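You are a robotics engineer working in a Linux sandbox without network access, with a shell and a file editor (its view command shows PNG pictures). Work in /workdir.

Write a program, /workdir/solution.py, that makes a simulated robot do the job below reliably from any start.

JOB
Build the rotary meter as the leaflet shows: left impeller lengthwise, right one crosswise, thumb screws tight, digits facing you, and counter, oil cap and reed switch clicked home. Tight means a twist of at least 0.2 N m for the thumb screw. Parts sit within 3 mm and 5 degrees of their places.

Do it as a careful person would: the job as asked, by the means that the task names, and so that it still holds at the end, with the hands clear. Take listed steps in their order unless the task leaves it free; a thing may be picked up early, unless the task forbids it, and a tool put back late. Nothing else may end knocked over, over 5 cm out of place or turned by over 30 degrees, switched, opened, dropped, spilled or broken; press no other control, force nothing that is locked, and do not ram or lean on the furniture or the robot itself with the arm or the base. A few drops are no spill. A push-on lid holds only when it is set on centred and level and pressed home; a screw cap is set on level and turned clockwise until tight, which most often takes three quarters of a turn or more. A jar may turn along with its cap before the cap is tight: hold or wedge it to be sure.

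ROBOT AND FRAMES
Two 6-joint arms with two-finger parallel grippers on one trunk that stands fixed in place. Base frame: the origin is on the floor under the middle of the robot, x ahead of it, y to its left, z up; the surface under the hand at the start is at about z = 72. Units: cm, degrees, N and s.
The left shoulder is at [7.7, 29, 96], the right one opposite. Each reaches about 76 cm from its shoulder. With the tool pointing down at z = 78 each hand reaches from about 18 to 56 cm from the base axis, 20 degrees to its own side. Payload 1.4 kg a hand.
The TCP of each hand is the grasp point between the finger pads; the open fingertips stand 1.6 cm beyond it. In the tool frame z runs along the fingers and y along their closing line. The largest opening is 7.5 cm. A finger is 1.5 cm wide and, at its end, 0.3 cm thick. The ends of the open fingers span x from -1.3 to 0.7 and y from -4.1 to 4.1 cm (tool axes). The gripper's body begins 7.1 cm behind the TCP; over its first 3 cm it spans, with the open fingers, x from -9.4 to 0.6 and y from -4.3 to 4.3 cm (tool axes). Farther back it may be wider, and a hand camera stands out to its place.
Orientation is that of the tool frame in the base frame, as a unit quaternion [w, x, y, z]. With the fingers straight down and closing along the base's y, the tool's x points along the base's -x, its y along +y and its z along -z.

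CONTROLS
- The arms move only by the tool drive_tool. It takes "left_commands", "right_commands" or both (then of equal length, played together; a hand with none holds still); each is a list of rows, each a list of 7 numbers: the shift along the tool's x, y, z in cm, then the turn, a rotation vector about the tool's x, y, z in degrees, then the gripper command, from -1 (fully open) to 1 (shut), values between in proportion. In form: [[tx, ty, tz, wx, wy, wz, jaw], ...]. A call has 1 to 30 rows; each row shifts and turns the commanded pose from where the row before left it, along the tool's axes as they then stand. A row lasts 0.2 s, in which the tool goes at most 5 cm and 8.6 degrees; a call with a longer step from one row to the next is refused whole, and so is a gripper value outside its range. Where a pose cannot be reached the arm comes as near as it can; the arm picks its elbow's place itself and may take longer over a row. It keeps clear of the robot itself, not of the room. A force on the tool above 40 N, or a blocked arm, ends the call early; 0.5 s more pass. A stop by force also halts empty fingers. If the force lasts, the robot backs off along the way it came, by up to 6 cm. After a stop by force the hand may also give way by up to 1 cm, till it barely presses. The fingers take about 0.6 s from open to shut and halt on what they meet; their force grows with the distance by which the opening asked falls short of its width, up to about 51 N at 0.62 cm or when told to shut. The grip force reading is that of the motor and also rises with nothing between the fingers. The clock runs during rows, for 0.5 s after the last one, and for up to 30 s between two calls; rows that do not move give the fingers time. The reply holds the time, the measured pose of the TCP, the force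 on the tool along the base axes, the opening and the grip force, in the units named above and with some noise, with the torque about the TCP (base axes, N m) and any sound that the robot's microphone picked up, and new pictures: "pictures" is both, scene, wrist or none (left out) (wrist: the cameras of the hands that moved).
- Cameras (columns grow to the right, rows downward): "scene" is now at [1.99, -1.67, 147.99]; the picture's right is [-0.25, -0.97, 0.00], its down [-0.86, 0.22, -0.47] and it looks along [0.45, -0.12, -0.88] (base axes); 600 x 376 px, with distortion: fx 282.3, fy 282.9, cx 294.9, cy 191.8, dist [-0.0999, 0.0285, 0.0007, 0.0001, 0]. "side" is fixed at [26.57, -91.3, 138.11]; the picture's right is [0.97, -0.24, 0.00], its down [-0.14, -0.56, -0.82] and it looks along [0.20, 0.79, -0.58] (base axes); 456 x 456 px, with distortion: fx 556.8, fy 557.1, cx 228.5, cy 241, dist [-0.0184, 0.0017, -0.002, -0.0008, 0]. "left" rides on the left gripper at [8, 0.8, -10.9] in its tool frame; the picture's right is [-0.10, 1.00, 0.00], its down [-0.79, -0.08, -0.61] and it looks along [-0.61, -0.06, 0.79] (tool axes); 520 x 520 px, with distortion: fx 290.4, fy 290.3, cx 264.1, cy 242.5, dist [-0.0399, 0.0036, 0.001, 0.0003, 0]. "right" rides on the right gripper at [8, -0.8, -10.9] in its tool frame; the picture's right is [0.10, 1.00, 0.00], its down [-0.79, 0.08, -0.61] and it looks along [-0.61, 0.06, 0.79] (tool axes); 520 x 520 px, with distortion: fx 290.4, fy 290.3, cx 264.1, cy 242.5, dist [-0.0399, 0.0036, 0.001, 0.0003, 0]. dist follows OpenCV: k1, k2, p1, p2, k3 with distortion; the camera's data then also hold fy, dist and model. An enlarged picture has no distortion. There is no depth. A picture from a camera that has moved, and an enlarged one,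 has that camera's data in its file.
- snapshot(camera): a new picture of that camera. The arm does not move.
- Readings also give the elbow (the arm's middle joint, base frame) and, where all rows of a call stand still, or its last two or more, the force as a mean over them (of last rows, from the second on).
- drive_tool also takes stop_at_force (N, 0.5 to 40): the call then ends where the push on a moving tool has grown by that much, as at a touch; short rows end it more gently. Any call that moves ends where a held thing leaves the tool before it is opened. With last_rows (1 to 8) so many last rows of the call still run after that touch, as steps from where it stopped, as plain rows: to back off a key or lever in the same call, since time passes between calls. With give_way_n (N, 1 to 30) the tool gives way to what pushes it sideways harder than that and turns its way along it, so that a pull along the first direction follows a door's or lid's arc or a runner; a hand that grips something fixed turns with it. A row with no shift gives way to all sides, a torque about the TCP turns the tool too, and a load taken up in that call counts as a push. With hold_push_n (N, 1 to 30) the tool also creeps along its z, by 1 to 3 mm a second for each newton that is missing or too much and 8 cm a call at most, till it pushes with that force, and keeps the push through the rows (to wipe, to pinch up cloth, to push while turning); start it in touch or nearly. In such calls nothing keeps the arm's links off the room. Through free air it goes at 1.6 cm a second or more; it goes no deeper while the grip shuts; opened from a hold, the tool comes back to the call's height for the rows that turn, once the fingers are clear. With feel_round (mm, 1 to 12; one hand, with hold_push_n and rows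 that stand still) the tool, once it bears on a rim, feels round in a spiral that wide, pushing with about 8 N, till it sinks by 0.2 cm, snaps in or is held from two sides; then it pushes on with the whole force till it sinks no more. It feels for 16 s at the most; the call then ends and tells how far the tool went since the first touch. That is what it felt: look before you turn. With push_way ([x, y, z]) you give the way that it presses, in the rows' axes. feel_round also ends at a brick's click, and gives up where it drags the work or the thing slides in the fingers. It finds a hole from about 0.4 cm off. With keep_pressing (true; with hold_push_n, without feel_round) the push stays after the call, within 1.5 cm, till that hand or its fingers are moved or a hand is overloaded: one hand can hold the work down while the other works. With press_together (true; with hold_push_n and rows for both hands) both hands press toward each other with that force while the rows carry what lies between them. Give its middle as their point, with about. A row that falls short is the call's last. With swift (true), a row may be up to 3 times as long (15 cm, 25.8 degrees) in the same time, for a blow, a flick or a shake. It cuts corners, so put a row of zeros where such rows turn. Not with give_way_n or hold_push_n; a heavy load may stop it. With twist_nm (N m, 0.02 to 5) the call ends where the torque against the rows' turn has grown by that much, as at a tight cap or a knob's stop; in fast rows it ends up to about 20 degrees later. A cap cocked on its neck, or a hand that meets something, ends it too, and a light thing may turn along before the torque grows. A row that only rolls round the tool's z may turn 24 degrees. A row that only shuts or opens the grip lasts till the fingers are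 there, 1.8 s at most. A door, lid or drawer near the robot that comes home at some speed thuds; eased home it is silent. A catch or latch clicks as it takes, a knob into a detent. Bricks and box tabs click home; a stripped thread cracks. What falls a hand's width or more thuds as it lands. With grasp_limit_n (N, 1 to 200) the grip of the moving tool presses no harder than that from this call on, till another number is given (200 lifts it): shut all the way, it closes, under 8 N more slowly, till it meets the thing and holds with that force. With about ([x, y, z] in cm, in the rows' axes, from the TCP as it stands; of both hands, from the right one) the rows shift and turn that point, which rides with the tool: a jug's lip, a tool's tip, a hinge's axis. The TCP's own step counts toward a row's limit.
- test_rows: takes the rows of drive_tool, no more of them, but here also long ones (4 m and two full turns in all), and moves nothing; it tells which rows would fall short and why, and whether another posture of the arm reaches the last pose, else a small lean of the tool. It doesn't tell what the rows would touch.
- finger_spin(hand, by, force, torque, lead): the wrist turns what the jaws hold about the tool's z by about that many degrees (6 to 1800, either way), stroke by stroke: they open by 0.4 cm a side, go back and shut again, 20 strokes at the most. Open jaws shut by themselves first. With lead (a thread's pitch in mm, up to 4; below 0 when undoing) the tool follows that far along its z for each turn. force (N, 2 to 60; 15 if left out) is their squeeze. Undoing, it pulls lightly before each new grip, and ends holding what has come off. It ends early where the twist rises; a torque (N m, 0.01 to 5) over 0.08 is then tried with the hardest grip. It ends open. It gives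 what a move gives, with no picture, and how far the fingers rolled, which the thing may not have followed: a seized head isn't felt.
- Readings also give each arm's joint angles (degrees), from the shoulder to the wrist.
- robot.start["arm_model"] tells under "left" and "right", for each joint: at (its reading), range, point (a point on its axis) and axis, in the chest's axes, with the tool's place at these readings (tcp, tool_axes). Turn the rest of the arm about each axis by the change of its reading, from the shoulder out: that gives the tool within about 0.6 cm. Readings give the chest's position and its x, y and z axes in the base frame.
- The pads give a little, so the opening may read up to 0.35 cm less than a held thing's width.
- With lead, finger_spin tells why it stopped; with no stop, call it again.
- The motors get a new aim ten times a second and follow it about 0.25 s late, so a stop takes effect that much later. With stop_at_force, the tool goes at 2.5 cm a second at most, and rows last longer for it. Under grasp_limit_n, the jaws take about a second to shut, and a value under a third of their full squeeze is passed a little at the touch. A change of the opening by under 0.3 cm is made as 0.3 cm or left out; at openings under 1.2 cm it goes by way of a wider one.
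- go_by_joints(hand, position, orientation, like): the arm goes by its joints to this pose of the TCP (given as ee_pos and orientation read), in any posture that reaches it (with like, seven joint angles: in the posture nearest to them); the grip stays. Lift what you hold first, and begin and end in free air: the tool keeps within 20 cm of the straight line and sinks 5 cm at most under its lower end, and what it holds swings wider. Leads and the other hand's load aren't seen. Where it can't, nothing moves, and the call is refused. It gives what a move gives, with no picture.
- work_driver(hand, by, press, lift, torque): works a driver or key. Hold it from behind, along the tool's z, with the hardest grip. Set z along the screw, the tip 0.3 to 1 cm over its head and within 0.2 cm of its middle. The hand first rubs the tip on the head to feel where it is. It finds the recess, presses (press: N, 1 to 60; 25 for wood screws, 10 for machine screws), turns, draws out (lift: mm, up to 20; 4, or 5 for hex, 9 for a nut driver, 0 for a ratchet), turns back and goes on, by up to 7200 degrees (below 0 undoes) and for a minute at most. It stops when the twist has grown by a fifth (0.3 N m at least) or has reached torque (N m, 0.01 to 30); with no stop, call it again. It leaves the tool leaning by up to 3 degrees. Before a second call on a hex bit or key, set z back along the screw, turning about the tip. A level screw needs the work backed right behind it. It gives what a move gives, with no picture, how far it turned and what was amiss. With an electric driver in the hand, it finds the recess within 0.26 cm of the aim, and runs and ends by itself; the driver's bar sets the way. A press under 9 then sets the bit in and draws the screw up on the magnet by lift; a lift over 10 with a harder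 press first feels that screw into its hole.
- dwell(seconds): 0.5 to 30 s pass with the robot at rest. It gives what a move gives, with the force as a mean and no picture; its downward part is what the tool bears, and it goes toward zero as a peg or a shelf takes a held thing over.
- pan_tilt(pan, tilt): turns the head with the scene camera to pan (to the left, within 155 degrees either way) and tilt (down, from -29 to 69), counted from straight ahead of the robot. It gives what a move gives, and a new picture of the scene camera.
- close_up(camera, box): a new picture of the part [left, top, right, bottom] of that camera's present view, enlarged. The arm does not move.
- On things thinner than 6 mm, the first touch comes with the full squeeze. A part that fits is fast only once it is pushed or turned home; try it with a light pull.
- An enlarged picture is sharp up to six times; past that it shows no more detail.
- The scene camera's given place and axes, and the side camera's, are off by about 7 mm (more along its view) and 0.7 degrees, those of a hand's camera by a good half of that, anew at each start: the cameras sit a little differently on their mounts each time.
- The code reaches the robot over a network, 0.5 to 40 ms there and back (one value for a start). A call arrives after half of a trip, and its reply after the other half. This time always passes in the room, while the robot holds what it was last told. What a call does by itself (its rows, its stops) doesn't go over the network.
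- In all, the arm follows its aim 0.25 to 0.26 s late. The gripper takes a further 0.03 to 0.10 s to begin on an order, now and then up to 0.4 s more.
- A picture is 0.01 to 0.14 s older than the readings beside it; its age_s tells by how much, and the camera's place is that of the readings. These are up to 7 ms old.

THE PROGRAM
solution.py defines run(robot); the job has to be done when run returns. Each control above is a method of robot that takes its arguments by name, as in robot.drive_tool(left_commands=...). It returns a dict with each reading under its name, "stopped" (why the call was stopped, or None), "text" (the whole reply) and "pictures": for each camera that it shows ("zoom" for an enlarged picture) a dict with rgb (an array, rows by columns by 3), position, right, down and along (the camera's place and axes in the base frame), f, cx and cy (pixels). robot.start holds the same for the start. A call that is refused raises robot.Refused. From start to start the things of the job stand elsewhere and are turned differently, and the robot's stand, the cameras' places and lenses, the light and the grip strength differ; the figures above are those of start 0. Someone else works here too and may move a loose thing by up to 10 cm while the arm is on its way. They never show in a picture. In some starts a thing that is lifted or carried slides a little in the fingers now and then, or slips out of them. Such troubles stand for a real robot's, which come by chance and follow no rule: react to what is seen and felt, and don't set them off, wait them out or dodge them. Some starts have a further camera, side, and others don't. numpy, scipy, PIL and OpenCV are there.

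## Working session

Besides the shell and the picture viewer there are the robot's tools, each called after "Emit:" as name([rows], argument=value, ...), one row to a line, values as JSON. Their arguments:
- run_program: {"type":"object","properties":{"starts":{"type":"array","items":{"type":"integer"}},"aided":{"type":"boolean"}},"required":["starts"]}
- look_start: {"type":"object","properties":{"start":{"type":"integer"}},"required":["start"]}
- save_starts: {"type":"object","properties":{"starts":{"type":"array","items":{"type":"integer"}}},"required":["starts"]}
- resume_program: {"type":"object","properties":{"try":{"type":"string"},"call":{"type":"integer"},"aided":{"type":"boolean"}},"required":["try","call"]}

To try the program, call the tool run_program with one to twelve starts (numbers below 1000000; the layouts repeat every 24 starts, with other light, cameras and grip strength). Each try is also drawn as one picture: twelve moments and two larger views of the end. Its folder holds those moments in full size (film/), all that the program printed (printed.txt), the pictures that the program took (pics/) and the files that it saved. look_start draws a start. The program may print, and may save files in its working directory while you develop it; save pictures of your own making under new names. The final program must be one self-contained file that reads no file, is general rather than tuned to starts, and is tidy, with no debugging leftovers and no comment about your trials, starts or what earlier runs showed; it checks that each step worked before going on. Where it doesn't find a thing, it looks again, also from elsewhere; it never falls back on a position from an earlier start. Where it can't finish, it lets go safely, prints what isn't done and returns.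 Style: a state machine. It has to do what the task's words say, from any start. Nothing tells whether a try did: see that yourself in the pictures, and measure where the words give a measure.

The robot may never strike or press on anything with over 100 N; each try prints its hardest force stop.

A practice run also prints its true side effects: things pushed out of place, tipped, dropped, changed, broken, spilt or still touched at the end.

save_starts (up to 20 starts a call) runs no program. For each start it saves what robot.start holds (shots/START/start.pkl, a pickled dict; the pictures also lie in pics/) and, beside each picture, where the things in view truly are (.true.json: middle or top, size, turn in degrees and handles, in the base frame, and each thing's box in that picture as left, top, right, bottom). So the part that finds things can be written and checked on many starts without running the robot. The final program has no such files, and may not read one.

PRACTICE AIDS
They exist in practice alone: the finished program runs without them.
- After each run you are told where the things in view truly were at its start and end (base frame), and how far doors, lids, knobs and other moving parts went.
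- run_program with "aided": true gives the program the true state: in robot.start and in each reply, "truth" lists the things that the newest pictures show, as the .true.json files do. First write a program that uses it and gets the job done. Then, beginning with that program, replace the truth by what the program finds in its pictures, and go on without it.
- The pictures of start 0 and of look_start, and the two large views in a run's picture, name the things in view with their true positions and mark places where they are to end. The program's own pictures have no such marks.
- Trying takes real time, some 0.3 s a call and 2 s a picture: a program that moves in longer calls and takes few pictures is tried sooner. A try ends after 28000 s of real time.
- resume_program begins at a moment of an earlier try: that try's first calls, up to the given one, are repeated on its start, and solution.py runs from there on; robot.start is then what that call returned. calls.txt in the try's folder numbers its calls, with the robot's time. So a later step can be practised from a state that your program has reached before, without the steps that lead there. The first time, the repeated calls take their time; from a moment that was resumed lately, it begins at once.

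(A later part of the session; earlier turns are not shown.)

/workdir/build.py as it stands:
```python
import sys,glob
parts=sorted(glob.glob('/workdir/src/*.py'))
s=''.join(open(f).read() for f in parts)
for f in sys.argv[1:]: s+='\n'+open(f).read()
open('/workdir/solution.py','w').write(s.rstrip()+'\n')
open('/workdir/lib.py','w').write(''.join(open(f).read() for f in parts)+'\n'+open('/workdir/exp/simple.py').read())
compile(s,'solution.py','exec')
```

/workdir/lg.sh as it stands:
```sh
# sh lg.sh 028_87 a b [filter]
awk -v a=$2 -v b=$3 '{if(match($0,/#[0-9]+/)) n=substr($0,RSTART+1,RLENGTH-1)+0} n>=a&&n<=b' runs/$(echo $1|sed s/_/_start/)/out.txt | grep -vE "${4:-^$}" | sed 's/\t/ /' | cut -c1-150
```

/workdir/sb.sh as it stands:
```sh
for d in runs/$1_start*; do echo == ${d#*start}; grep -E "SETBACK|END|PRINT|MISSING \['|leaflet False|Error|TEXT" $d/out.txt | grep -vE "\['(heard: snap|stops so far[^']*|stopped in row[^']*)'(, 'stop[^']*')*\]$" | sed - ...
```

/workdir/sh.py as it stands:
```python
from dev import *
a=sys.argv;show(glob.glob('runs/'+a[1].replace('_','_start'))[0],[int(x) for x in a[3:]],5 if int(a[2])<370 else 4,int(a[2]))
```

Emit:
run_program(starts=[96,97,98,99,104,105,106,108,110,115,116,117], aided=true)

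```text
start 96: the program ran to its end; ended at 1830 s after 922 calls; force stops 0; side effects: none; picture: runs/030_start96/film.png
truly, at the start (base frame, cm): impeller middle [55.5, 15.0, 77.6], turned -65.0 degrees; dowel pin middle [41.5, 16.0, 74.2], turned -90.0 degrees; ball bearing middle [64.5, 17.8, 72.6], turned -166.0 degrees; timing gear middle [28.4, -3.6, 72.7], turned 30.0 degrees; impeller middle [55.5, 6.0, 77.6], turned -125.0 degrees; dowel pin middle [41.5, 10.5, 74.2], turned -90.0 degrees; ball bearing middle [28.6, 16.5, 72.6], turned 9.0 degrees; timing gear middle [34.8, 16.8, 72.7], turned -134.0 degrees; head plate middle [52.9, -30.1, 72.7], turned -105.0 degrees; magnet coupling middle [56.5, 0.1, 72.6], turned -107.0 degrees; gear cover middle [38.9, -30.9, 74.4], turned 86.0 degrees; thumb screw middle [48.1, 14.8, 76.6], turned -90.0 degrees; thumb screw middle [48.4, 1.5, 73.5], turned 74.0 degrees; oil cap middle [29.6, -14.9, 72.9], turned 25.0 degrees; counter middle [30.8, -41.9, 73.8], turned -8.0 degrees; reed switch middle [40.5, 1.7, 74.0], turned -144.0 degrees
truly, at the end (base frame, cm): impeller middle [46.5, -8.9, 77.7], turned -91.0 degrees; dowel pin middle [48.3, -15.1, 78.5], turned -101.0 degrees; ball bearing middle [46.5, -12.1, 79.1], turned -79.0 degrees; timing gear middle [46.5, -8.9, 80.4], turned 82.0 degrees; impeller middle [46.5, -12.1, 77.7], turned 177.0 degrees; dowel pin middle [48.3, -5.9, 78.5], turned -151.0 degrees; ball bearing middle [46.4, -8.9, 79.1], turned -60.0 degrees; timing gear middle [46.5, -12.1, 80.4], turned -115.0 degrees; head plate middle [46.5, -10.4, 78.6], turned -90.0 degrees; magnet coupling middle [46.5, -8.9, 81.7], turned -51.0 degrees; gear cover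 middle [46.5, -10.4, 81.7], turned -90.0 degrees; thumb screw middle [46.1, -5.2, 81.1], turned -115.0 degrees; thumb screw middle [46.1, -15.8, 81.1], turned 45.0 degrees; oil cap middle [47.8, -12.9, 84.2], turned 13.0 degrees; counter middle [46.5, -8.8, 85.1], turned -90.0 degrees; reed switch middle [47.1, -8.8, 87.7], turned -153.0 degrees

start 97: the program ran to its end; ended at 1524 s after 722 calls; force stops 0; side effects: none; picture: runs/030_start97/film.png
truly, at the start (base frame, cm): impeller middle [70.3, 3.5, 73.1], turned 110.0 degrees; dowel pin middle [46.5, 6.0, 74.2], turned -90.0 degrees; ball bearing middle [35.5, -20.8, 72.6], turned 26.0 degrees; timing gear middle [37.6, -14.4, 72.7], turned 39.0 degrees; impeller middle [63.4, -15.0, 73.1], turned 16.0 degrees; dowel pin middle [46.5, 0.5, 74.2], turned -90.0 degrees; ball bearing middle [34.1, -26.0, 72.6], turned 32.0 degrees; timing gear middle [61.1, -25.7, 72.7], turned -54.0 degrees; head plate middle [49.6, -43.2, 72.7], turned 78.0 degrees; magnet coupling middle [39.7, 0.8, 72.6], turned 57.0 degrees; gear cover middle [43.5, -25.9, 74.5], turned 99.0 degrees; thumb screw middle [53.1, 4.8, 76.6], turned -90.0 degrees; thumb screw middle [52.6, -9.8, 72.8], turned -70.0 degrees; oil cap middle [32.1, -31.6, 72.9], turned -141.0 degrees; counter middle [39.4, -44.4, 73.8], turned 164.0 degrees; reed switch middle [41.3, -7.6, 74.0], turned 81.0 degrees
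truly, at the end (base frame, cm): impeller middle [51.5, -22.1, 77.7], turned 180.0 degrees; dowel pin middle [53.3, -25.1, 78.5], turned -125.0 degrees; ball bearing middle [51.5, -18.9, 79.1], turned -43.0 degrees; timing gear middle [51.4, -18.9, 80.4], turned 83.0 degrees; impeller middle [51.5, -18.9, 77.7], turned 91.0 degrees; dowel pin middle [53.3, -15.9, 78.5], turned -146.0 degrees; ball bearing middle [51.5, -22.1, 79.1], turned -122.0 degrees; timing gear middle [51.5, -22.1, 80.4], turned -6.0 degrees; head plate middle [51.5, -20.5, 78.6], turned -90.0 degrees; magnet coupling middle [51.5, -18.9, 81.7], turned 67.0 degrees; gear cover middle [51.5, -20.6, 81.7], turned -90.0 degrees; thumb screw middle [51.1, -15.2, 81.1], turned -151.0 degrees; thumb screw middle [51.1, -25.8, 81.1], turned -43.0 degrees; oil cap middle [52.7, -23.1, 84.2], turned 81.0 degrees; counter middle [51.5, -19.0, 85.1], turned -90.0 degrees; reed switch middle [52.1, -19.0, 87.7], turned 81.0 degrees

start 98: the program ran to its end; ended at 1581 s after 735 calls; force stops 0; side effects: none; picture: runs/030_start98/film.png
truly, at the start (base frame, cm): impeller middle [71.7, 19.9, 76.7], turned 28.0 degrees; dowel pin middle [41.5, 21.0, 74.2], turned -90.0 degrees; ball bearing middle [28.6, 8.1, 72.6], turned -109.0 degrees; timing gear middle [28.5, -6.3, 72.7], turned -12.0 degrees; impeller middle [56.1, 0.7, 73.1], turned 176.0 degrees; dowel pin middle [41.5, 15.5, 74.2], turned -90.0 degrees; ball bearing middle [46.8, -16.9, 72.6], turned 0.0 degrees; timing gear middle [30.0, -32.0, 72.7], turned 89.0 degrees; head plate middle [55.4, -28.1, 72.7], turned -123.0 degrees; magnet coupling middle [29.8, 13.8, 72.6], turned -100.0 degrees; gear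 cover middle [56.4, -12.1, 74.4], turned 66.0 degrees; thumb screw middle [49.0, 23.6, 73.9], turned -144.0 degrees; thumb screw middle [48.1, 10.8, 76.6], turned -90.0 degrees; oil cap middle [35.1, -4.5, 72.9], turned -117.0 degrees; counter middle [35.5, -22.3, 73.8], turned -135.0 degrees; reed switch middle [37.8, 6.1, 74.0], turned -3.0 degrees
truly, at the end (base frame, cm): impeller middle [46.5, -3.9, 77.7], turned 90.0 degrees; dowel pin middle [48.3, -10.1, 78.5], turned 161.0 degrees; ball bearing middle [46.5, -3.9, 79.1], turned -173.0 degrees; timing gear middle [46.5, -7.1, 80.4], turned -133.0 degrees; impeller middle [46.5, -7.1, 77.7], turned 0.0 degrees; dowel pin middle [48.3, -0.9, 78.5], turned -150.0 degrees; ball bearing middle [46.5, -7.1, 79.1], turned 0.0 degrees; timing gear middle [46.4, -3.9, 80.4], turned 168.0 degrees; head plate middle [46.5, -5.5, 78.6], turned -90.0 degrees; magnet coupling middle [46.5, -4.0, 81.7], turned -141.0 degrees; gear cover middle [46.5, -5.5, 81.7], turned -90.0 degrees; thumb screw middle [46.1, -10.8, 81.1], turned 86.0 degrees; thumb screw middle [46.1, -0.2, 81.1], turned -97.0 degrees; oil cap middle [47.8, -8.0, 84.2], turned -120.0 degrees; counter middle [46.5, -3.9, 85.1], turned -91.0 degrees; reed switch middle [47.1, -3.9, 87.7], turned -18.0 degrees

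start 99: the program ran to its end; ended at 909 s after 562 calls; force stops 0; side effects: none; picture: runs/030_start99/film.png
truly, at the start (base frame, cm): impeller middle [65.5, 10.0, 77.6], turned -65.0 degrees; dowel pin middle [51.5, 11.0, 74.2], turned -90.0 degrees; ball bearing middle [41.7, -2.4, 72.6], turned -57.0 degrees; timing gear middle [38.2, 10.6, 72.7], turned 27.0 degrees; impeller middle [63.9, -9.4, 73.1], turned -180.0 degrees; dowel pin middle [51.5, 5.5, 74.2], turned -90.0 degrees; ball bearing middle [37.9, -7.3, 72.6], turned 30.0 degrees; timing gear middle [41.6, -12.7, 72.7], turned -14.0 degrees; head plate middle [64.7, -38.4, 72.7], turned -50.0 degrees; magnet coupling middle [37.7, -27.8, 72.6], turned 167.0 degrees; gear cover middle [47.3, -27.0, 74.5], turned 71.0 degrees; thumb screw middle [58.1, 9.8, 76.6], turned -90.0 degrees; thumb screw middle [58.1, 0.8, 76.6], turned -90.0 degrees; oil cap middle [36.8, -23.4, 72.9], turned -10.0 degrees; counter middle [49.5, -42.1, 73.8], turned -127.0 degrees; reed switch middle [47.0, -6.0, 74.0], turned 90.0 degrees
truly, at the end (base frame, cm): impeller middle [56.5, -13.9, 77.7], turned -90.0 degrees; dowel pin middle [58.3, -20.2, 78.5], turned -101.0 degrees; ball bearing middle [56.5, -13.9, 79.2], turned -171.0 degrees; timing gear middle [56.5, -17.1, 80.4], turned 49.0 degrees; impeller middle [56.5, -17.1, 77.7], turned 1.0 degrees; dowel pin middle [58.3, -11.0, 78.5], turned -146.0 degrees; ball bearing middle [56.5, -17.1, 79.2], turned -85.0 degrees; timing gear middle [56.5, -13.9, 80.4], turned -44.0 degrees; head plate middle [56.4, -15.6, 78.6], turned -90.0 degrees; magnet coupling middle [56.5, -13.9, 81.7], turned -130.0 degrees; gear cover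 middle [56.5, -15.6, 81.7], turned -90.0 degrees; thumb screw middle [58.1, 9.8, 76.6], turned -90.0 degrees; thumb screw middle [58.1, 0.8, 76.6], turned -90.0 degrees; oil cap middle [36.8, -23.4, 72.9], turned -10.0 degrees; counter middle [49.5, -42.1, 73.8], turned -127.0 degrees; reed switch middle [47.0, -6.0, 74.0], turned 90.0 degrees

start 104: the program ran to its end; ended at 1597 s after 730 calls; force stops 0; side effects: none; picture: runs/030_start104/film.png
truly, at the start (base frame, cm): impeller middle [60.5, 10.0, 77.6], turned -65.0 degrees; dowel pin middle [46.5, 11.0, 74.2], turned -90.0 degrees; ball bearing middle [41.1, -6.0, 72.6], turned -93.0 degrees; timing gear middle [58.4, -28.3, 72.7], turned 142.0 degrees; impeller middle [64.6, -7.8, 76.7], turned -41.0 degrees; dowel pin middle [46.5, 5.5, 74.2], turned -90.0 degrees; ball bearing middle [33.7, 5.0, 72.6], turned 116.0 degrees; timing gear middle [40.7, -10.9, 72.7], turned -161.0 degrees; head plate middle [61.0, -40.8, 72.7], turned -124.0 degrees; magnet coupling middle [36.1, -17.3, 72.6], turned 58.0 degrees; gear cover middle [45.3, -39.3, 74.4], turned 66.0 degrees; thumb screw middle [53.1, 9.8, 76.6], turned -90.0 degrees; thumb screw middle [54.9, -2.9, 73.8], turned 35.0 degrees; oil cap middle [44.5, -27.4, 72.9], turned 174.0 degrees; counter middle [34.7, -32.2, 73.8], turned 162.0 degrees; reed switch middle [49.2, -6.5, 72.8], turned 11.0 degrees
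truly, at the end (base frame, cm): impeller middle [51.5, -13.9, 77.7], turned -89.0 degrees; dowel pin middle [53.3, -20.1, 78.5], turned -101.0 degrees; ball bearing middle [51.5, -17.1, 79.1], turned 171.0 degrees; timing gear middle [51.5, -17.1, 80.4], turned -155.0 degrees; impeller middle [51.5, -17.1, 77.7], turned 1.0 degrees; dowel pin middle [53.3, -10.9, 78.5], turned -146.0 degrees; ball bearing middle [51.5, -13.9, 79.1], turned 65.0 degrees; timing gear middle [51.5, -13.9, 80.4], turned -98.0 degrees; head plate middle [51.5, -15.4, 78.6], turned -90.0 degrees; magnet coupling middle [51.5, -13.9, 81.7], turned -34.0 degrees; gear cover middle [51.5, -15.4, 81.7], turned -90.0 degrees; thumb screw middle [51.1, -10.2, 81.1], turned -103.0 degrees; thumb screw middle [51.1, -20.8, 81.1], turned 90.0 degrees; oil cap middle [52.8, -17.9, 84.2], turned -152.0 degrees; counter middle [51.5, -13.8, 85.1], turned -90.0 degrees; reed switch middle [52.1, -13.8, 87.7], turned 42.0 degrees

start 105: the program ran to its end; ended at 1663 s after 739 calls; force stops 0; side effects: none; picture: runs/030_start105/film.png
truly, at the start (base frame, cm): impeller middle [28.2, 62.2, 75.0], turned -122.0 degrees; dowel pin middle [25.1, 47.7, 74.2], turned -45.0 degrees; ball bearing middle [34.2, 31.8, 72.6], turned 47.0 degrees; timing gear middle [56.4, 41.6, 72.7], turned 138.0 degrees; impeller middle [42.1, 50.6, 77.6], turned -80.0 degrees; dowel pin middle [29.0, 43.8, 74.2], turned -45.0 degrees; ball bearing middle [25.3, 36.9, 72.6], turned -73.0 degrees; timing gear middle [49.5, 46.8, 72.7], turned 61.0 degrees; head plate middle [66.6, 23.0, 72.7], turned -44.0 degrees; magnet coupling middle [31.2, 18.1, 72.6], turned -135.0 degrees; gear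 cover middle [47.7, 18.3, 74.5], turned -95.0 degrees; thumb screw middle [30.6, 51.6, 76.6], turned -45.0 degrees; thumb screw middle [37.0, 45.2, 76.6], turned -45.0 degrees; oil cap middle [48.5, 4.6, 72.9], turned -172.0 degrees; counter middle [56.5, 5.5, 73.8], turned -26.0 degrees; reed switch middle [40.5, 33.6, 74.1], turned -177.0 degrees
truly, at the end (base frame, cm): impeller middle [48.5, 31.4, 77.7], turned 47.0 degrees; dowel pin middle [51.9, 30.6, 78.5], turned 103.0 degrees; ball bearing middle [46.2, 33.6, 79.1], turned -151.0 degrees; timing gear middle [48.5, 31.4, 80.4], turned 163.0 degrees; impeller middle [46.3, 33.7, 77.7], turned -47.0 degrees; dowel pin middle [45.4, 37.1, 78.5], turned -154.0 degrees; ball bearing middle [48.5, 31.4, 79.1], turned -104.0 degrees; timing gear middle [46.3, 33.7, 80.4], turned -154.0 degrees; head plate middle [47.4, 32.5, 78.6], turned -45.0 degrees; magnet coupling middle [46.3, 33.6, 81.7], turned -23.0 degrees; gear cover middle [47.4, 32.5, 81.7], turned -45.0 degrees; thumb screw middle [50.8, 28.5, 81.1], turned 149.0 degrees; thumb screw middle [43.3, 36.0, 81.1], turned -63.0 degrees; oil cap middle [48.5, 4.6, 72.9], turned -172.0 degrees; counter middle [53.5, 11.7, 74.0], turned -44.0 degrees; reed switch middle [40.5, 33.6, 74.1], turned -177.0 degrees

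start 106: the program ran to its end; ended at 2055 s after 936 calls; force stops 0; side effects: none; picture: runs/030_start106/film.png
truly, at the start (base frame, cm): impeller middle [64.9, 10.4, 73.1], turned 72.0 degrees; dowel pin middle [41.5, 16.0, 74.2], turned -90.0 degrees; ball bearing middle [31.3, -9.7, 72.6], turned -11.0 degrees; timing gear middle [37.3, -10.3, 72.7], turned 104.0 degrees; impeller middle [56.7, -2.9, 73.1], turned 75.0 degrees; dowel pin middle [41.5, 10.5, 74.2], turned -90.0 degrees; ball bearing middle [27.9, 14.8, 72.6], turned -100.0 degrees; timing gear middle [59.0, -17.6, 72.7], turned -4.0 degrees; head plate middle [49.7, -29.5, 72.7], turned -97.0 degrees; magnet coupling middle [30.3, -1.8, 72.6], turned -141.0 degrees; gear cover middle [37.3, -18.9, 74.5], turned -171.0 degrees; thumb screw middle [48.1, 14.8, 76.6], turned -90.0 degrees; thumb screw middle [48.1, 5.8, 76.6], turned -90.0 degrees; oil cap middle [30.1, -27.3, 72.9], turned -72.0 degrees; counter middle [31.3, -35.5, 73.8], turned 59.0 degrees; reed switch middle [60.6, -1.3, 72.7], turned 103.0 degrees
truly, at the end (base frame, cm): impeller middle [46.5, -12.1, 77.7], turned -180.0 degrees; dowel pin middle [48.3, -15.1, 78.5], turned -101.0 degrees; ball bearing middle [46.5, -8.9, 79.1], turned 41.0 degrees; timing gear middle [46.5, -12.1, 80.4], turned 100.0 degrees; impeller middle [46.5, -9.0, 77.7], turned 88.0 degrees; dowel pin middle [48.3, -5.9, 78.5], turned -101.0 degrees; ball bearing middle [46.5, -12.1, 79.1], turned -138.0 degrees; timing gear middle [46.5, -9.0, 80.4], turned 29.0 degrees; head plate middle [46.5, -10.5, 78.6], turned -89.0 degrees; magnet coupling middle [46.5, -9.0, 81.7], turned 169.0 degrees; gear cover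 middle [46.5, -10.5, 81.7], turned -89.0 degrees; thumb screw middle [46.1, -5.2, 81.1], turned -103.0 degrees; thumb screw middle [46.1, -15.8, 81.1], turned -97.0 degrees; oil cap middle [47.8, -13.0, 84.2], turned 90.0 degrees; counter middle [46.5, -8.9, 85.1], turned -89.0 degrees; reed switch middle [47.1, -8.9, 87.7], turned -62.0 degrees

start 108: the program ran to its end; ended at 1644 s after 755 calls; force stops 0; side effects: none; picture: runs/030_start108/film.png
truly, at the start (base frame, cm): impeller middle [51.6, 33.9, 75.0], turned -174.0 degrees; dowel pin middle [41.5, 26.0, 74.2], turned -90.0 degrees; ball bearing middle [31.9, 11.1, 72.6], turned -71.0 degrees; timing gear middle [33.4, 23.8, 72.7], turned 55.0 degrees; impeller middle [56.7, 1.4, 76.7], turned 62.0 degrees; dowel pin middle [41.5, 20.5, 74.2], turned -90.0 degrees; ball bearing middle [33.6, -2.0, 72.6], turned -154.0 degrees; timing gear middle [55.2, -10.8, 72.7], turned 111.0 degrees; head plate middle [54.3, -26.5, 72.7], turned -102.0 degrees; magnet coupling middle [38.6, -10.7, 72.6], turned 20.0 degrees; gear cover middle [43.8, -28.5, 74.4], turned 73.0 degrees; thumb screw middle [46.9, 29.1, 73.8], turned 166.0 degrees; thumb screw middle [43.2, 10.7, 72.8], turned 96.0 degrees; oil cap middle [28.3, -1.6, 72.9], turned 147.0 degrees; counter middle [31.4, -17.1, 73.8], turned -83.0 degrees; reed switch middle [37.0, 2.5, 74.0], turned 39.0 degrees
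truly, at the end (base frame, cm): impeller middle [46.5, -2.1, 77.7], turned 0.0 degrees; dowel pin middle [48.3, 4.1, 78.5], turned -148.0 degrees; ball bearing middle [46.5, -2.1, 79.1], turned -171.0 degrees; timing gear middle [46.5, 1.1, 80.4], turned 75.0 degrees; impeller middle [46.5, 1.1, 77.7], turned 90.0 degrees; dowel pin middle [48.3, -5.1, 78.5], turned -160.0 degrees; ball bearing middle [46.5, 1.1, 79.1], turned 156.0 degrees; timing gear middle [46.5, -2.1, 80.4], turned -179.0 degrees; head plate middle [46.5, -0.4, 78.6], turned -90.0 degrees; magnet coupling middle [46.5, 1.1, 81.7], turned 11.0 degrees; gear cover middle [46.6, -0.4, 81.7], turned -90.0 degrees; thumb screw middle [46.1, 4.8, 81.4], turned 147.0 degrees; thumb screw middle [46.1, -5.8, 81.1], turned 101.0 degrees; oil cap middle [47.9, -2.9, 84.2], turned 148.0 degrees; counter middle [46.6, 1.2, 85.1], turned -90.0 degrees; reed switch middle [47.2, 1.2, 87.7], turned 100.0 degrees

start 110: the program ran to its end; ended at 1794 s after 916 calls; force stops 0; side effects: none; picture: runs/030_start110/film.png
truly, at the start (base frame, cm): impeller middle [52.2, 16.0, 76.7], turned 99.0 degrees; dowel pin middle [41.5, 11.0, 74.2], turned -90.0 degrees; ball bearing middle [59.8, -10.8, 72.6], turned -177.0 degrees; timing gear middle [59.4, -23.6, 72.7], turned 167.0 degrees; impeller middle [63.1, 4.2, 73.1], turned -36.0 degrees; dowel pin middle [41.5, 5.5, 74.2], turned -90.0 degrees; ball bearing middle [31.9, 2.7, 72.6], turned 78.0 degrees; timing gear middle [28.2, -13.7, 72.7], turned -91.0 degrees; head plate middle [56.5, -38.0, 72.7], turned -86.0 degrees; magnet coupling middle [32.6, -2.5, 72.6], turned 35.0 degrees; gear cover middle [44.5, -32.1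, 74.4], turned -65.0 degrees; thumb screw middle [48.1, 9.8, 76.6], turned -90.0 degrees; thumb screw middle [50.9, -4.1, 72.8], turned 83.0 degrees; oil cap middle [34.0, -8.8, 72.9], turned -3.0 degrees; counter middle [30.7, -30.2, 73.8], turned 59.0 degrees; reed switch middle [34.4, -22.0, 74.0], turned -8.0 degrees
truly, at the end (base frame, cm): impeller middle [46.5, -13.9, 77.7], turned 90.0 degrees; dowel pin middle [48.3, -20.1, 78.5], turned -81.0 degrees; ball bearing middle [46.5, -17.1, 79.1], turned 160.0 degrees; timing gear middle [46.5, -17.1, 80.4], turned -173.0 degrees; impeller middle [46.5, -17.1, 77.7], turned 0.0 degrees; dowel pin middle [48.3, -10.9, 78.5], turned -107.0 degrees; ball bearing middle [46.4, -13.9, 79.1], turned 3.0 degrees; timing gear middle [46.4, -13.9, 80.4], turned -42.0 degrees; head plate middle [46.5, -15.5, 78.6], turned -90.0 degrees; magnet coupling middle [46.4, -13.9, 81.7], turned -35.0 degrees; gear cover middle [46.4, -15.6, 81.7], turned -90.0 degrees; thumb screw middle [46.1, -10.2, 81.1], turned -149.0 degrees; thumb screw middle [46.1, -20.8, 81.1], turned 3.0 degrees; oil cap middle [47.7, -18.1, 84.2], turned -120.0 degrees; counter middle [46.4, -14.0, 85.1], turned -90.0 degrees; reed switch middle [47.0, -14.0, 87.7], turned -92.0 degrees

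start 115: the program ran to its end; ended at 1436 s after 716 calls; force stops 0; side effects: none; picture: runs/030_start115/film.png
truly, at the start (base frame, cm): impeller middle [60.5, 7.7, 76.7], turned 20.0 degrees; dowel pin middle [41.5, 11.0, 74.2], turned -90.0 degrees; ball bearing middle [25.2, -11.1, 72.6], turned -19.0 degrees; timing gear middle [35.4, -10.1, 72.7], turned -142.0 degrees; impeller middle [54.5, -5.9, 76.7], turned -47.0 degrees; dowel pin middle [41.5, 5.5, 74.2], turned -90.0 degrees; ball bearing middle [28.4, -22.8, 72.6], turned -23.0 degrees; timing gear middle [54.4, -26.3, 72.7], turned 76.0 degrees; head plate middle [51.5, -38.7, 72.7], turned -102.0 degrees; magnet coupling middle [53.4, -13.6, 72.6], turned 118.0 degrees; gear cover middle [38.5, -38.5, 74.4], turned -81.0 degrees; thumb screw middle [48.1, 9.8, 76.6], turned -90.0 degrees; thumb screw middle [48.1, 0.8, 76.6], turned -90.0 degrees; oil cap middle [36.5, -20.7, 72.9], turned -76.0 degrees; counter middle [29.1, -29.0, 73.8], turned -70.0 degrees; reed switch middle [44.1, -3.7, 74.0], turned 87.0 degrees
truly, at the end (base frame, cm): impeller middle [46.5, -17.1, 77.7], turned 1.0 degrees; dowel pin middle [48.3, -20.1, 78.5], turned -47.0 degrees; ball bearing middle [46.6, -17.1, 79.1], turned -28.0 degrees; timing gear middle [46.6, -17.1, 80.4], turned 32.0 degrees; impeller middle [46.5, -13.9, 77.7], turned -91.0 degrees; dowel pin middle [48.3, -10.9, 78.5], turned -90.0 degrees; ball bearing middle [46.5, -13.9, 79.1], turned 21.0 degrees; timing gear middle [46.5, -13.9, 80.4], turned -154.0 degrees; head plate middle [46.5, -15.6, 78.6], turned -90.0 degrees; magnet coupling middle [46.5, -13.9, 81.7], turned 86.0 degrees; gear cover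 middle [46.5, -15.5, 81.7], turned -90.0 degrees; thumb screw middle [46.1, -20.8, 81.1], turned -115.0 degrees; thumb screw middle [46.1, -10.2, 81.1], turned -97.0 degrees; oil cap middle [47.8, -18.0, 84.2], turned -72.0 degrees; counter middle [46.5, -13.9, 85.1], turned -90.0 degrees; reed switch middle [47.1, -13.9, 87.7], turned 36.0 degrees

start 116: the program ran to its end; ended at 1498 s after 726 calls; force stops 0; side effects: none; picture: runs/030_start116/film.png
truly, at the start (base frame, cm): impeller middle [62.3, 10.1, 76.7], turned -156.0 degrees; dowel pin middle [41.5, 11.0, 74.2], turned -90.0 degrees; ball bearing middle [33.0, -5.4, 72.6], turned 149.0 degrees; timing gear middle [35.3, 4.4, 72.7], turned 6.0 degrees; impeller middle [51.7, -5.6, 76.7], turned 55.0 degrees; dowel pin middle [41.5, 5.5, 74.2], turned -90.0 degrees; ball bearing middle [29.4, -17.3, 72.6], turned -65.0 degrees; timing gear middle [35.7, -14.9, 72.7], turned 72.0 degrees; head plate middle [48.5, -39.9, 72.7], turned -66.0 degrees; magnet coupling middle [58.6, -20.8, 72.6], turned -69.0 degrees; gear cover middle [34.2, -40.9, 74.4], turned 133.0 degrees; thumb screw middle [48.7, 14.3, 72.8], turned 98.0 degrees; thumb screw middle [48.1, 0.8, 76.6], turned -90.0 degrees; oil cap middle [34.4, -21.8, 72.9], turned 36.0 degrees; counter middle [39.0, -29.9, 73.8], turned -80.0 degrees; reed switch middle [32.3, -10.0, 74.0], turned 123.0 degrees
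truly, at the end (base frame, cm): impeller middle [46.5, -17.1, 77.7], turned 178.0 degrees; dowel pin middle [48.3, -20.1, 78.5], turned -124.0 degrees; ball bearing middle [46.5, -13.9, 79.1], turned 84.0 degrees; timing gear middle [46.5, -17.2, 80.4], turned 170.0 degrees; impeller middle [46.5, -13.9, 77.7], turned 90.0 degrees; dowel pin middle [48.3, -10.9, 78.5], turned -124.0 degrees; ball bearing middle [46.5, -17.2, 79.1], turned -148.0 degrees; timing gear middle [46.5, -13.9, 80.4], turned 78.0 degrees; head plate middle [46.4, -15.5, 78.6], turned -90.0 degrees; magnet coupling middle [46.5, -13.9, 81.7], turned -81.0 degrees; gear cover middle [46.4, -15.6, 81.7], turned -90.0 degrees; thumb screw middle [46.1, -20.8, 81.1], turned 149.0 degrees; thumb screw middle [46.1, -10.2, 81.1], turned -118.0 degrees; oil cap middle [47.7, -18.1, 84.2], turned 32.0 degrees; counter middle [46.4, -14.0, 85.1], turned -90.0 degrees; reed switch middle [47.0, -14.0, 87.7], turned 48.0 degrees

start 117: the program ran to its end; ended at 1399 s after 683 calls; force stops 0; side effects: none; picture: runs/030_start117/film.png
truly, at the start (base frame, cm): impeller middle [55.5, 15.0, 77.6], turned -65.0 degrees; dowel pin middle [41.5, 16.0, 74.2], turned -90.0 degrees; ball bearing middle [34.8, 17.7, 72.6], turned 132.0 degrees; timing gear middle [37.1, -9.9, 72.7], turned -95.0 degrees; impeller middle [57.7, -9.8, 76.7], turned -169.0 degrees; dowel pin middle [41.5, 10.5, 74.2], turned -90.0 degrees; ball bearing middle [32.2, -20.5, 72.6], turned 175.0 degrees; timing gear middle [57.6, -3.8, 72.7], turned 45.0 degrees; head plate middle [56.6, -30.5, 72.7], turned -106.0 degrees; magnet coupling middle [28.3, -0.4, 72.6], turned 96.0 degrees;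 gear cover middle [35.6, -39.1, 74.4], turned -105.0 degrees; thumb screw middle [48.1, 14.8, 76.6], turned -90.0 degrees; thumb screw middle [48.1, 5.8, 76.6], turned -90.0 degrees; oil cap middle [36.2, -18.3, 72.9], turned -31.0 degrees; counter middle [38.5, -26.4, 73.8], turned 162.0 degrees; reed switch middle [47.1, 0.9, 74.0], turned -164.0 degrees
truly, at the end (base frame, cm): impeller middle [46.5, -12.1, 77.7], turned -2.0 degrees; dowel pin middle [48.3, -15.1, 78.5], turned -90.0 degrees; ball bearing middle [46.5, -12.1, 79.1], turned 101.0 degrees; timing gear middle [46.5, -8.9, 80.4], turned -111.0 degrees; impeller middle [46.5, -8.9, 77.7], turned -92.0 degrees; dowel pin middle [48.3, -5.9, 78.5], turned -101.0 degrees; ball bearing middle [46.5, -8.9, 79.1], turned -105.0 degrees; timing gear middle [46.5, -12.1, 80.4], turned 54.0 degrees; head plate middle [46.5, -10.5, 78.6], turned -90.0 degrees; magnet coupling middle [46.4, -8.9, 81.7], turned 3.0 degrees; gear cover middle [46.5, -10.5, 81.7], turned -90.0 degrees; thumb screw middle [46.1, -5.2, 81.1], turned -91.0 degrees; thumb screw middle [46.1, -15.8, 81.1], turned -123.0 degrees; oil cap middle [47.8, -13.0, 84.2], turned -32.0 degrees; counter middle [46.5, -8.9, 85.1], turned -90.0 degrees; reed switch middle [47.1, -8.9, 87.7], turned -155.0 degrees
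```

```bash
cd /workdir; python3 build.py; sh sb.sh 030 | grep -v "taken anew\|bearing does not sit" | cut -c1-110
```

```text
== 104
#170 t310 the head plate had to be turned round first
#361 t594 the right arm was stopped: r7: the held thing left the tool
END #730 t1598 cpu 286
== 105
#83 t171 the left arm was stopped: r8: the held thing left the tool
#634 t1370 the left arm was stopped: r7: the held thing left the tool
MISSING ['counter'] leaflet True
#654 t1413 the counter is not where it was seen
MISSING ['counter'] leaflet True
#675 t1464 the counter is not where it was seen
MISSING ['counter'] leaflet True
#694 t1521 the counter is not where it was seen
#700 t1542 the counter is not where it was seen
MISSING ['counter'] leaflet True
#722 t1609 the counter is not where it was seen
#728 t1629 the counter is not where it was seen
#737 t1657 the counter is not where it was seen
PRINT Not done: counter, oil cap, reed switch
END #739 t1663 cpu 377
== 106
#44 t133 the impeller is not where it was seen
#156 t372 the impeller does not go in
#230 t503 the impeller does not go in
END #936 t2055 cpu 331
== 108
#400 t685 the thumb screw lies a little differently
#427 t730 the fingers do not get down to the thumb screw
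#432 t750 the thumb screw lies a little differently
#475 t828 the thumb screw is not where it was seen
END #755 t1644 cpu 319
== 110
#109 t203 the fingers do not get down to the impeller
#124 t242 the fingers do not get down to the impeller
#413 t689 the fingers do not get down to the timing gear
	TEXT #710 t1340 ["right hand out of reach, approached as far as the arm can: row 1 (row 1: the arm can't take
#710 t1340 the right arm was stopped: out of reach
#740 t1393 the tight right thumb screw does not sit right
#766 t1440 the tight right thumb screw does not sit right
END #916 t1794 cpu 227
== 115
MISSING ['magnet coupling'] leaflet True
#278 t417 the right arm was stopped: r6: the held thing left the tool
MISSING ['magnet coupling'] leaflet True
MISSING ['magnet coupling'] leaflet True
END #716 t1436 cpu 223
== 116
END #726 t1498 cpu 193
== 117
END #683 t1399 cpu 151
== 96
#444 t732 the thumb screw lies a little differently
#558 t904 the thumb screw does not go in
#656 t1015 the thumb screw does not go in
#664 t1037 the thumb screw is not where it was seen
END #922 t1830 cpu 227
== 97
END #722 t1524 cpu 206
== 98
#73 t182 the impeller lies a little differently
END #735 t1581 cpu 212
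== 99
#452 t741 the gear cover sticks 1.8 cm above its place
#541 t879 the hand's camera does not see the meter
#544 t882 the hand's camera does not see the meter
#547 t885 the hand's camera does not see the meter
#550 t889 the hand's camera does not see the meter
#553 t892 the hand's camera does not see the meter
#556 t895 the hand's camera does not see the meter
#559 t899 the hand's camera does not see the meter
PRINT Not done: gear cover, left thumb screw, right thumb screw, tight left thumb screw, tight right thumb scr
END #562 t909 cpu 142
```

```bash
cd /workdir && grep -n "PLAN gear cover" runs/030_start99/out.txt | cut -c1-170; sh lg.sh 030_99 430 456 'xxx' | cut -c1-170; echo ...; sh lg.sh 030_99 528 545 'xxx' | cut -c1-170
```

```text
451:PLAN gear cover -> mat right c7.2 w5.90 pinch [0. 0. 2.] rel5 [7. 50. 88. 39. 4. -64.] [47. 56. 77. 49. 5. -103.]
487:PLAN gear cover -> gear cover right c3.4 w5.90 pinch [0. 0. 2.] rel45 [55. 55. 83. 37. -45. 84.] [5. 66. 44. 64. 45. -83.]
CHECK #431 t703
 #432 r body m0.83 n286 s1.1 [0.02 -0.1 -0.02 -0.01 -0.03 -0.01] 
 #432 r plate m0.92 n278 s4.0 [0.01 0.07 -0. 0.13 -0.01 -0.03] 
 #433 r coupling m0.91 n252 s0.5 [0.03 0.02 0.01 0.2 0.3 -0.57] 
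 = magnet coupling [0.01 0.02 0.03 0.2 0.3 -0.57] TRUE [-1.6 0. 9.7] foot 9.1 yaw -39 tilt 0 belief [-1.61 0.01 9.73] yaw 59 tilt 0
CHOOSE #433 t703
PLAN gear cover -> mat right c7.2 w5.90 pinch [0. 0. 2.] rel5 [7. 50. 88. 39. 4. -64.] [47. 56. 77. 49. 5. -103.]
APPROACH #433 t703
 #436 r cover m0.85 n364 s1.1 [-0.24 -0.07 -0.04 -0.13 0.56 -0.09] 
GRASP #436 t708
 #438 r cover m0.82 n364 s0.6 [-0. 0.03 -0.01 0.12 0.11 0.01] 
 trim 3.5 x0 [-0.18 0.02] [-0.18 0.02 0.08 0.11 1.6 0.04] h4.36
 #440 r cover m0.84 n364 s1.1 [-0.07 0.02 -0.05 -0.14 0.13 0.13] 
 trim 0.0 x1 [-0.09 -0.06] [-0.02 0.01 0.01 0.19 0.39 0.09] h0.51
 #442 r cover m0.83 n364 s0.8 [-0.01 0.01 -0.03 0.13 0.04 -0.05] 
 trim 0.0 x0 [-0.02 0.01] [-0.02 0.01 0.01 0.24 0.41 0.07] h0.53
LIFT #444 t719
 #446 r cover m0.83 n364 s0.7 [-0.02 -0.04 -0.04 0.05 0.06 -0.08] 
 in hand [-0.03 -0.01 -0.06 -0.34 -0.2 -0.02] w 5.88 TRUE [11.5 -9.4 4.8] foot 2.3 yaw 161 tilt 1 belief [11.61 -9.56 4.72] yaw 161 tilt 0
CARRY #446 t722
 #448 r cover m0.46 n364 s3.0 [-0.77 0.27 -0. 5.11 12.33 0.55] WIDE(0.23) 
INSERT #448 t728
 square x1 [0.36 -0.03 0.03]
SETBACK #452 t741 the gear cover sticks 1.8 cm above its place
RECOVER #452 t741
LIFT #452 t741
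 #454 r cover m0.42 n295 s2.7 [-0.34 0.46 -0.12 8.68 11.26 0.33] WIDE(0.26) 
 in hand [0.05 -0.08 0.28 -0.43 -27.53 -0.02] w 5.88 TRUE [-17.9 -17.7 4.9] foot 2.1 yaw -120 tilt 3 belief [-18.14 -17.78 6.1 ] yaw -120 tilt 14
CARRY #454 t743
 #456 r cover m0.39 n280 s0.8 [0. 0.01 -0.03 0.29 0.06 0.13] REJ
...
 press 3 2 #528 t866 [-0.24 -0.16 -0.75] F [-2.9, 0.9, -0.9]
 #529 r cover m0.85 n310 s0.5 [-0. -0.01 0. -0.05 -0.03 0.03] 
 #530 r body m0.85 n71 s1.3 [-0.03 0.04 -0.05 0.03 -0.11 0.15] 
 #530 r plate m0.70 n74 s2.5 [0.03 -0.11 0.07 -0.24 -0.05 0.15] 
 #532 r cover m0.84 n310 s0.3 [0. -0. 0. -0.04 -0.03 -0. ] 
 #533 r body m0.73 n63 s1.5 [-0.03 -0.03 0.07 0.08 0.04 0.07] 
 #533 r plate m0.73 n77 s1.2 [-0.01 -0.03 -0. 0.08 -0.11 0.06] 
 trim 0.2 x0 [-0. -0.01] [-0. -0.01 0. 0.75 0.52 -0.02] h0.33
 #535 r cover m0.84 n310 s0.3 [0. -0. 0. -0.03 -0.02 -0. ] 
 #536 r body m0.91 n65 s1.3 [-0.03 0.06 -0.06 0.02 -0.07 0.02] 
 #536 r plate m0.71 n77 s1.9 [0. -0.09 0.06 -0.17 -0.07 -0. ] 
 = gear cover [0.05 -0.06 0.41 -0.7 -0.7 -0.11] TRUE [0.1 0. 10.1] foot 7.6 yaw 0 tilt 1 belief [0.03 0.02 10.12] yaw -0 tilt 1
PRESS #536 t870
 press 6 0.0 #537 t873 [-0.08 -0.05 -0.22] F [1.5, -0.4, 2.8]
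 = gear cover [-0.03 -0.13 0.04 -0.82 -0.33 -0.13] TRUE [0.1 -0.1 9.9] foot 7.3 yaw 0 tilt 1 belief [0.09 -0.04 9.76] yaw -0 tilt 1
RELEASE #538 t874
CHECK #540 t879
 #541 r body m0.00 n0 s0.0 [0. -0. 0. -0. -0. 0.] REJ
 #541 r plate m0.00 n0 s0.0 [0. -0. 0. -0. -0. -0.] REJ
SETBACK #541 t879 the hand's camera does not see the meter
RECOVER #541 t879
CHECK #543 t882
 #544 r body m0.00 n0 s0.0 [0. 0. -0. 0. 0. 0.] REJ
 #544 r plate m0.00 n0 s0.0 [0. 0. -0. 0. 0. -0.] REJ
SETBACK #544 t882 the hand's camera does not see the meter
RECOVER #544 t882
```

```bash
cd /workdir && sh lg.sh 030_99 456 475 'xxx' | cut -c1-170; ./py sh.py 030_99 360 446 448 454 457
```

```text
 #456 r cover m0.39 n280 s0.8 [0. 0.01 -0.03 0.29 0.06 0.13] REJ
 #457 r cover m0.86 n280 s2.2 [0.93 -0.63 -0.93 -7.94 -13.27 -0.15] WIDE(0.42) 
INSERT #457 t746
 square x1 [0.28 0.48 0. ]
 = mat [0.04 0.11 0.25 -0.05 -0.61 0.06] TRUE [-17.9 -18. 2.5] foot 0.0 yaw -120 tilt 1 belief [-18.11 -17.99 2.66] yaw -120 tilt 1
PRESS #459 t754
 = mat [0.04 0.08 0.17 -0.18 -0.61 0.07] TRUE [-17.9 -18. 2.5] foot 0.0 yaw -120 tilt 1 belief [-18.09 -17.99 2.58] yaw -120 tilt 1
RELEASE #460 t755
CHECK #462 t759
 #463 r cover m0.86 n295 s0.9 [0.05 0.05 0.17 -0.35 -0.06 -0.19] 
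SETBACK #463 t759 the gear cover has to be taken anew
 = mat [0. 0. 0.09 -0.42 0.02 -0.2 ] TRUE [-17.9 -18. 2.4] foot 0.0 yaw -120 tilt 0 belief [-18.02 -18. 2.5 ] yaw -120 tilt 0
CHOOSE #463 t759
PLAN gear cover -> gear cover right c3.4 w5.90 pinch [0. 0. 2.] rel45 [55. 55. 83. 37. -45. 84.] [5. 66. 44. 64. 45. -83.]
APPROACH #463 t759
 #467 r cover m0.81 n311 s1.6 [-0.08 0.09 0.06 0.34 0.3 0.05] 
GRASP #467 t768
 #469 r cover m0.78 n318 s1.8 [0.06 -0.02 0.08 0.14 -0. -0.21] 
 trim 3.7 x0 [-0.08 -0.14] [-0.08 -0.14 0.07 -0.89 -0.08 -0.2 ] h4.55
 #471 r cover m0.87 n324 s2.2 [-0.14 0.12 -0.02 0.25 0.18 0.13] 
 trim 0.0 x1 [0.02 -0.09] [-0.02 0.09 -0.03 0.12 -0.28 0.17] h0.60
 #473 r cover m0.86 n323 s0.9 [-0.02 -0.01 0.02 0.06 -0. -0.05] 
 trim 0.0 x0 [-0.03 0.07] [-0.03 0.07 -0.02 0.12 -0.28 0.14] h0.59
LIFT #475 t780
```

View /tmp/m.png

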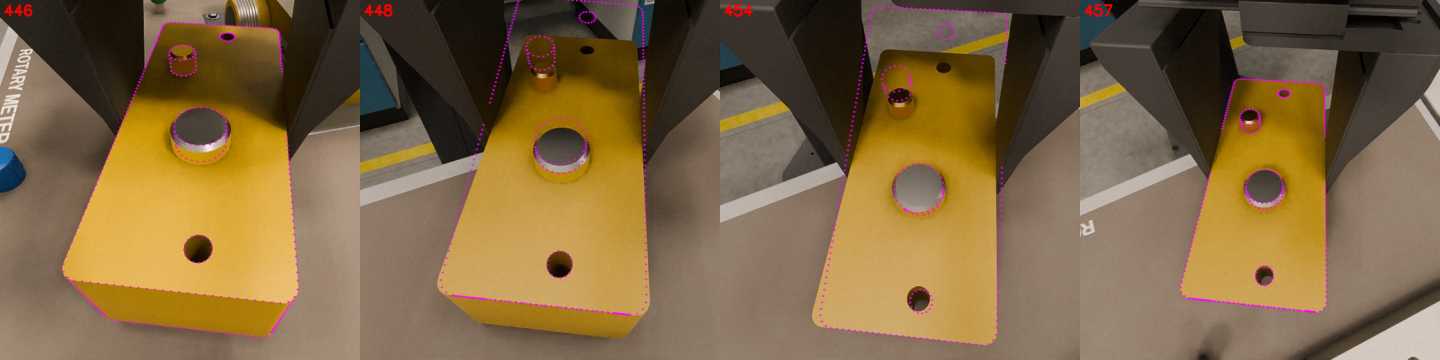

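```bash
cd /workdir && awk '/tight left/{p=1} p&&/tight right/{exit} p' runs/030_start108/out.txt | sed 's/TRUE \[[^]]*\]//;s/\(\.[0-9][0-9]\)[0-9]*/\1/g' | cut -c1-150 | grep -v "trim\|^[A-Z]* #"; echo; for s in 96 97 98 104 105 106 108 110 115 116 117; do echo -n "$s: "; grep "stroke\|^TIGHTEN" runs/030_start$s/out.txt | awk '/TIGHTEN/{printf "| ";next}{printf "%s ", ($6=="inf")?"X":int($6*100+.5)}'; echo; done
```

```text
PLAN thumb screw -> tight left thumb screw left c2.8 w2.40 pinch [0. 0. 7.65] rel15 [-32. 48. 64. 62. 14. -61.] [-32. 48. 65. 60. 13. -61.]
	#548 l screw m0.71 n128 s1.6 [-0.03 -0. 0.12 -0.45 0.17 -0.21] 
	#550 l screw m0.71 n130 s0.8 [-0.01 0.01 0.03 -0.11 0.12 0.05] 
	#552 l screw m0.68 n143 s0.7 [0.03 0.04 0. -0.02 -0.08 -0.09] 
	#554 l screw m0.70 n143 s0.6 [-0.04 -0.02 0.01 -0.02 -0.03 -0.06] 
	stroke #556 t1036 120 h0.60 0.09 2.29 30.1 [-6.9, 3.5, 0.6]  foot 5.6 yaw -52 tilt 0 
	TEXT #558 t1044 ['stopped in row 7 (left hand): the torque grew by the amount asked; the commanded pose is now the measured one']
	stroke #558 t1044 120 h0.57 inf 2.29 31.0 [-1.2, 1.9, 0.8]  foot 5.6 yaw -61 tilt 0 
	TEXT #562 t1051 ['stopped in row 7 (left hand): the torque grew by the amount asked; the commanded pose is now the measured one']
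	stroke #562 t1051 120 h0.57 inf 2.29 34.9 [-2.9, 0.8, 0.3]  foot 5.6 yaw -72 tilt 0 
	stroke #566 t1063 120 h0.57 0.09 2.26 31.2 [-8.6, 3.6, -0.1]  foot 5.5 yaw 169 tilt 0 
	TEXT #568 t1071 ['stopped in row 6 (left hand): the torque grew by the amount asked; the commanded pose is now the measured one']
	stroke #568 t1071 120 h0.53 inf 2.29 31.1 [-2.1, 2.0, 0.5]  foot 5.5 yaw 160 tilt 0 
	stroke #572 t1083 120 h0.53 0.11 2.29 30.6 [-8.0, 3.5, 0.1]  foot 5.5 yaw 40 tilt 0 
	stroke #574 t1095 120 h0.50 0.08 2.26 30.3 [-6.3, 1.8, -0.1]  foot 5.5 yaw -81 tilt 0 
	stroke #576 t1107 120 h0.47 0.1 2.29 34.2 [-4.6, 1.5, -0.2]  foot 5.4 yaw 158 tilt 0 
	stroke #578 t1120 120 h0.43 0.09 2.29 30.7 [-8.5, 2.0, -0.4]  foot 5.4 yaw 37 tilt 0 
	TEXT #580 t1129 ['stopped in row 7 (left hand): the torque grew by the amount asked; the commanded pose is now the measured one']
	stroke #580 t1129 120 h0.40 inf 2.29 34.6 [-1.4, 0.8, 1.6]  foot 5.4 yaw 29 tilt 0 
	stroke #584 t1141 120 h0.40 0.09 2.29 30.8 [-7.7, 3.0, -0.4]  foot 5.4 yaw -91 tilt 0 
	stroke #586 t1152 120 h0.37 0.05 2.26 30.9 [-7.6, 3.0, 0.9]  foot 5.3 yaw 148 tilt 0 
	stroke #588 t1165 120 h0.33 0.08 2.29 30.7 [-7.6, 3.4, 0.1]  foot 5.3 yaw 27 tilt 0 
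	TEXT #590 t1173 ['stopped in row 7 (left hand): the torque grew by the amount asked; the commanded pose is now the measured one']
	stroke #590 t1173 120 h0.30 inf 2.29 33.9 [-0.5, -0.4, 1.0]  foot 5.3 yaw 20 tilt 0 
	stroke #594 t1184 120 h0.30 0.11 2.26 34.5 [-6.5, 2.0, 0.2]  foot 5.2 yaw -101 tilt 0 
	TEXT #596 t1192 ['stopped in row 6 (left hand): the torque grew by the amount asked; the commanded pose is now the measured one']
	stroke #596 t1192 120 h0.27 inf 2.29 31.3 [-0.5, 0.8, 1.6]  foot 5.2 yaw -109 tilt 0 
	TEXT #600 t1199 ['stopped in row 7 (left hand): the torque grew by the amount asked; the commanded pose is now the measured one']
	stroke #600 t1199 120 h0.27 inf 2.29 35.1 [-1.2, 0.5, -0.5]  foot 5.2 yaw -116 tilt 0 
	TEXT #604 t1206 ['stopped in row 6 (left hand): the torque grew by the amount asked; the commanded pose is now the measured one']
	stroke #604 t1206 120 h0.27 inf 2.26 34.5 [0.5, -0.7, 1.8]  foot 5.2 yaw -123 tilt 0 
	#608 l cover m0.84 n333 s2.3 [-0.1 -0.07 0.03 -0.04 -0.22 -0.54] 
	#609 l screw m0.72 n128 s2.3 [-0.16 -0.07 0.35 0.06 0.03 0.28] 
	= tight left thumb screw [-0.05 -0.04 0.18 0.06 0.01 0.27]  foot 5.2 yaw -123 tilt 0 belief [-5.31 -0.3 9.24] yaw 74 tilt 0

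96: | 10 10 9 11 11 10 11 13 12 10 10 12 9 7 8 9 9 15 39 29 37 X | 9 9 10 10 12 9 7 14 13 11 10 15 10 8 11 9 6 12 X X 
97: | 9 9 9 10 10 12 11 10 9 7 10 14 11 9 7 7 8 9 X X | 8 9 4 6 7 8 11 3 8 9 7 8 4 9 10 5 10 12 X X 
98: | 10 12 12 9 7 6 7 8 11 7 8 10 11 8 9 5 7 12 X X | 6 14 9 7 12 7 5 9 14 9 11 11 11 12 5 10 11 9 X X 
104: | 8 6 9 8 7 7 6 9 5 4 7 8 10 8 12 10 5 12 X X | 4 7 6 8 8 10 7 11 13 4 8 9 8 6 13 12 X 8 X X 
105: | 7 13 10 8 10 8 9 11 10 8 10 9 9 9 7 12 8 13 49 X | 12 11 9 8 12 7 6 11 9 8 7 14 9 8 11 9 7 14 38 34 
106: | 6 7 8 5 9 8 6 9 7 7 6 7 8 5 11 9 5 19 X X | 9 7 9 8 10 10 11 7 10 7 8 7 5 7 8 4 8 8 X X 
108: | 9 X X 9 X 11 8 10 9 X 9 5 8 X 11 X X X | 7 8 9 7 9 10 5 9 9 7 7 7 10 5 12 8 8 17 47 50 
110: | 8 12 11 6 X 9 6 8 9 11 10 11 8 9 7 8 8 9 14 X X | 8 11 | 12 X X X | 12 X X X | 10 8 9 9 8 10 8 11 7 10 12 12 8 33 X X 
115: | 5 6 11 6 8 10 9 8 10 7 7 7 9 7 7 8 10 15 X X | 5 9 12 11 10 3 9 5 8 7 10 6 7 10 10 7 10 12 X X 
116: | 7 14 10 9 7 9 7 9 10 10 10 12 13 10 10 9 12 12 42 37 | X 8 9 11 13 9 12 11 8 6 9 10 7 11 X 8 6 11 8 25 X X 
117: | 10 11 9 9 10 11 11 10 9 10 8 10 10 9 10 8 10 5 X X | 5 9 6 11 13 11 10 11 9 6 11 8 9 10 12 6 9 11 X X 
```

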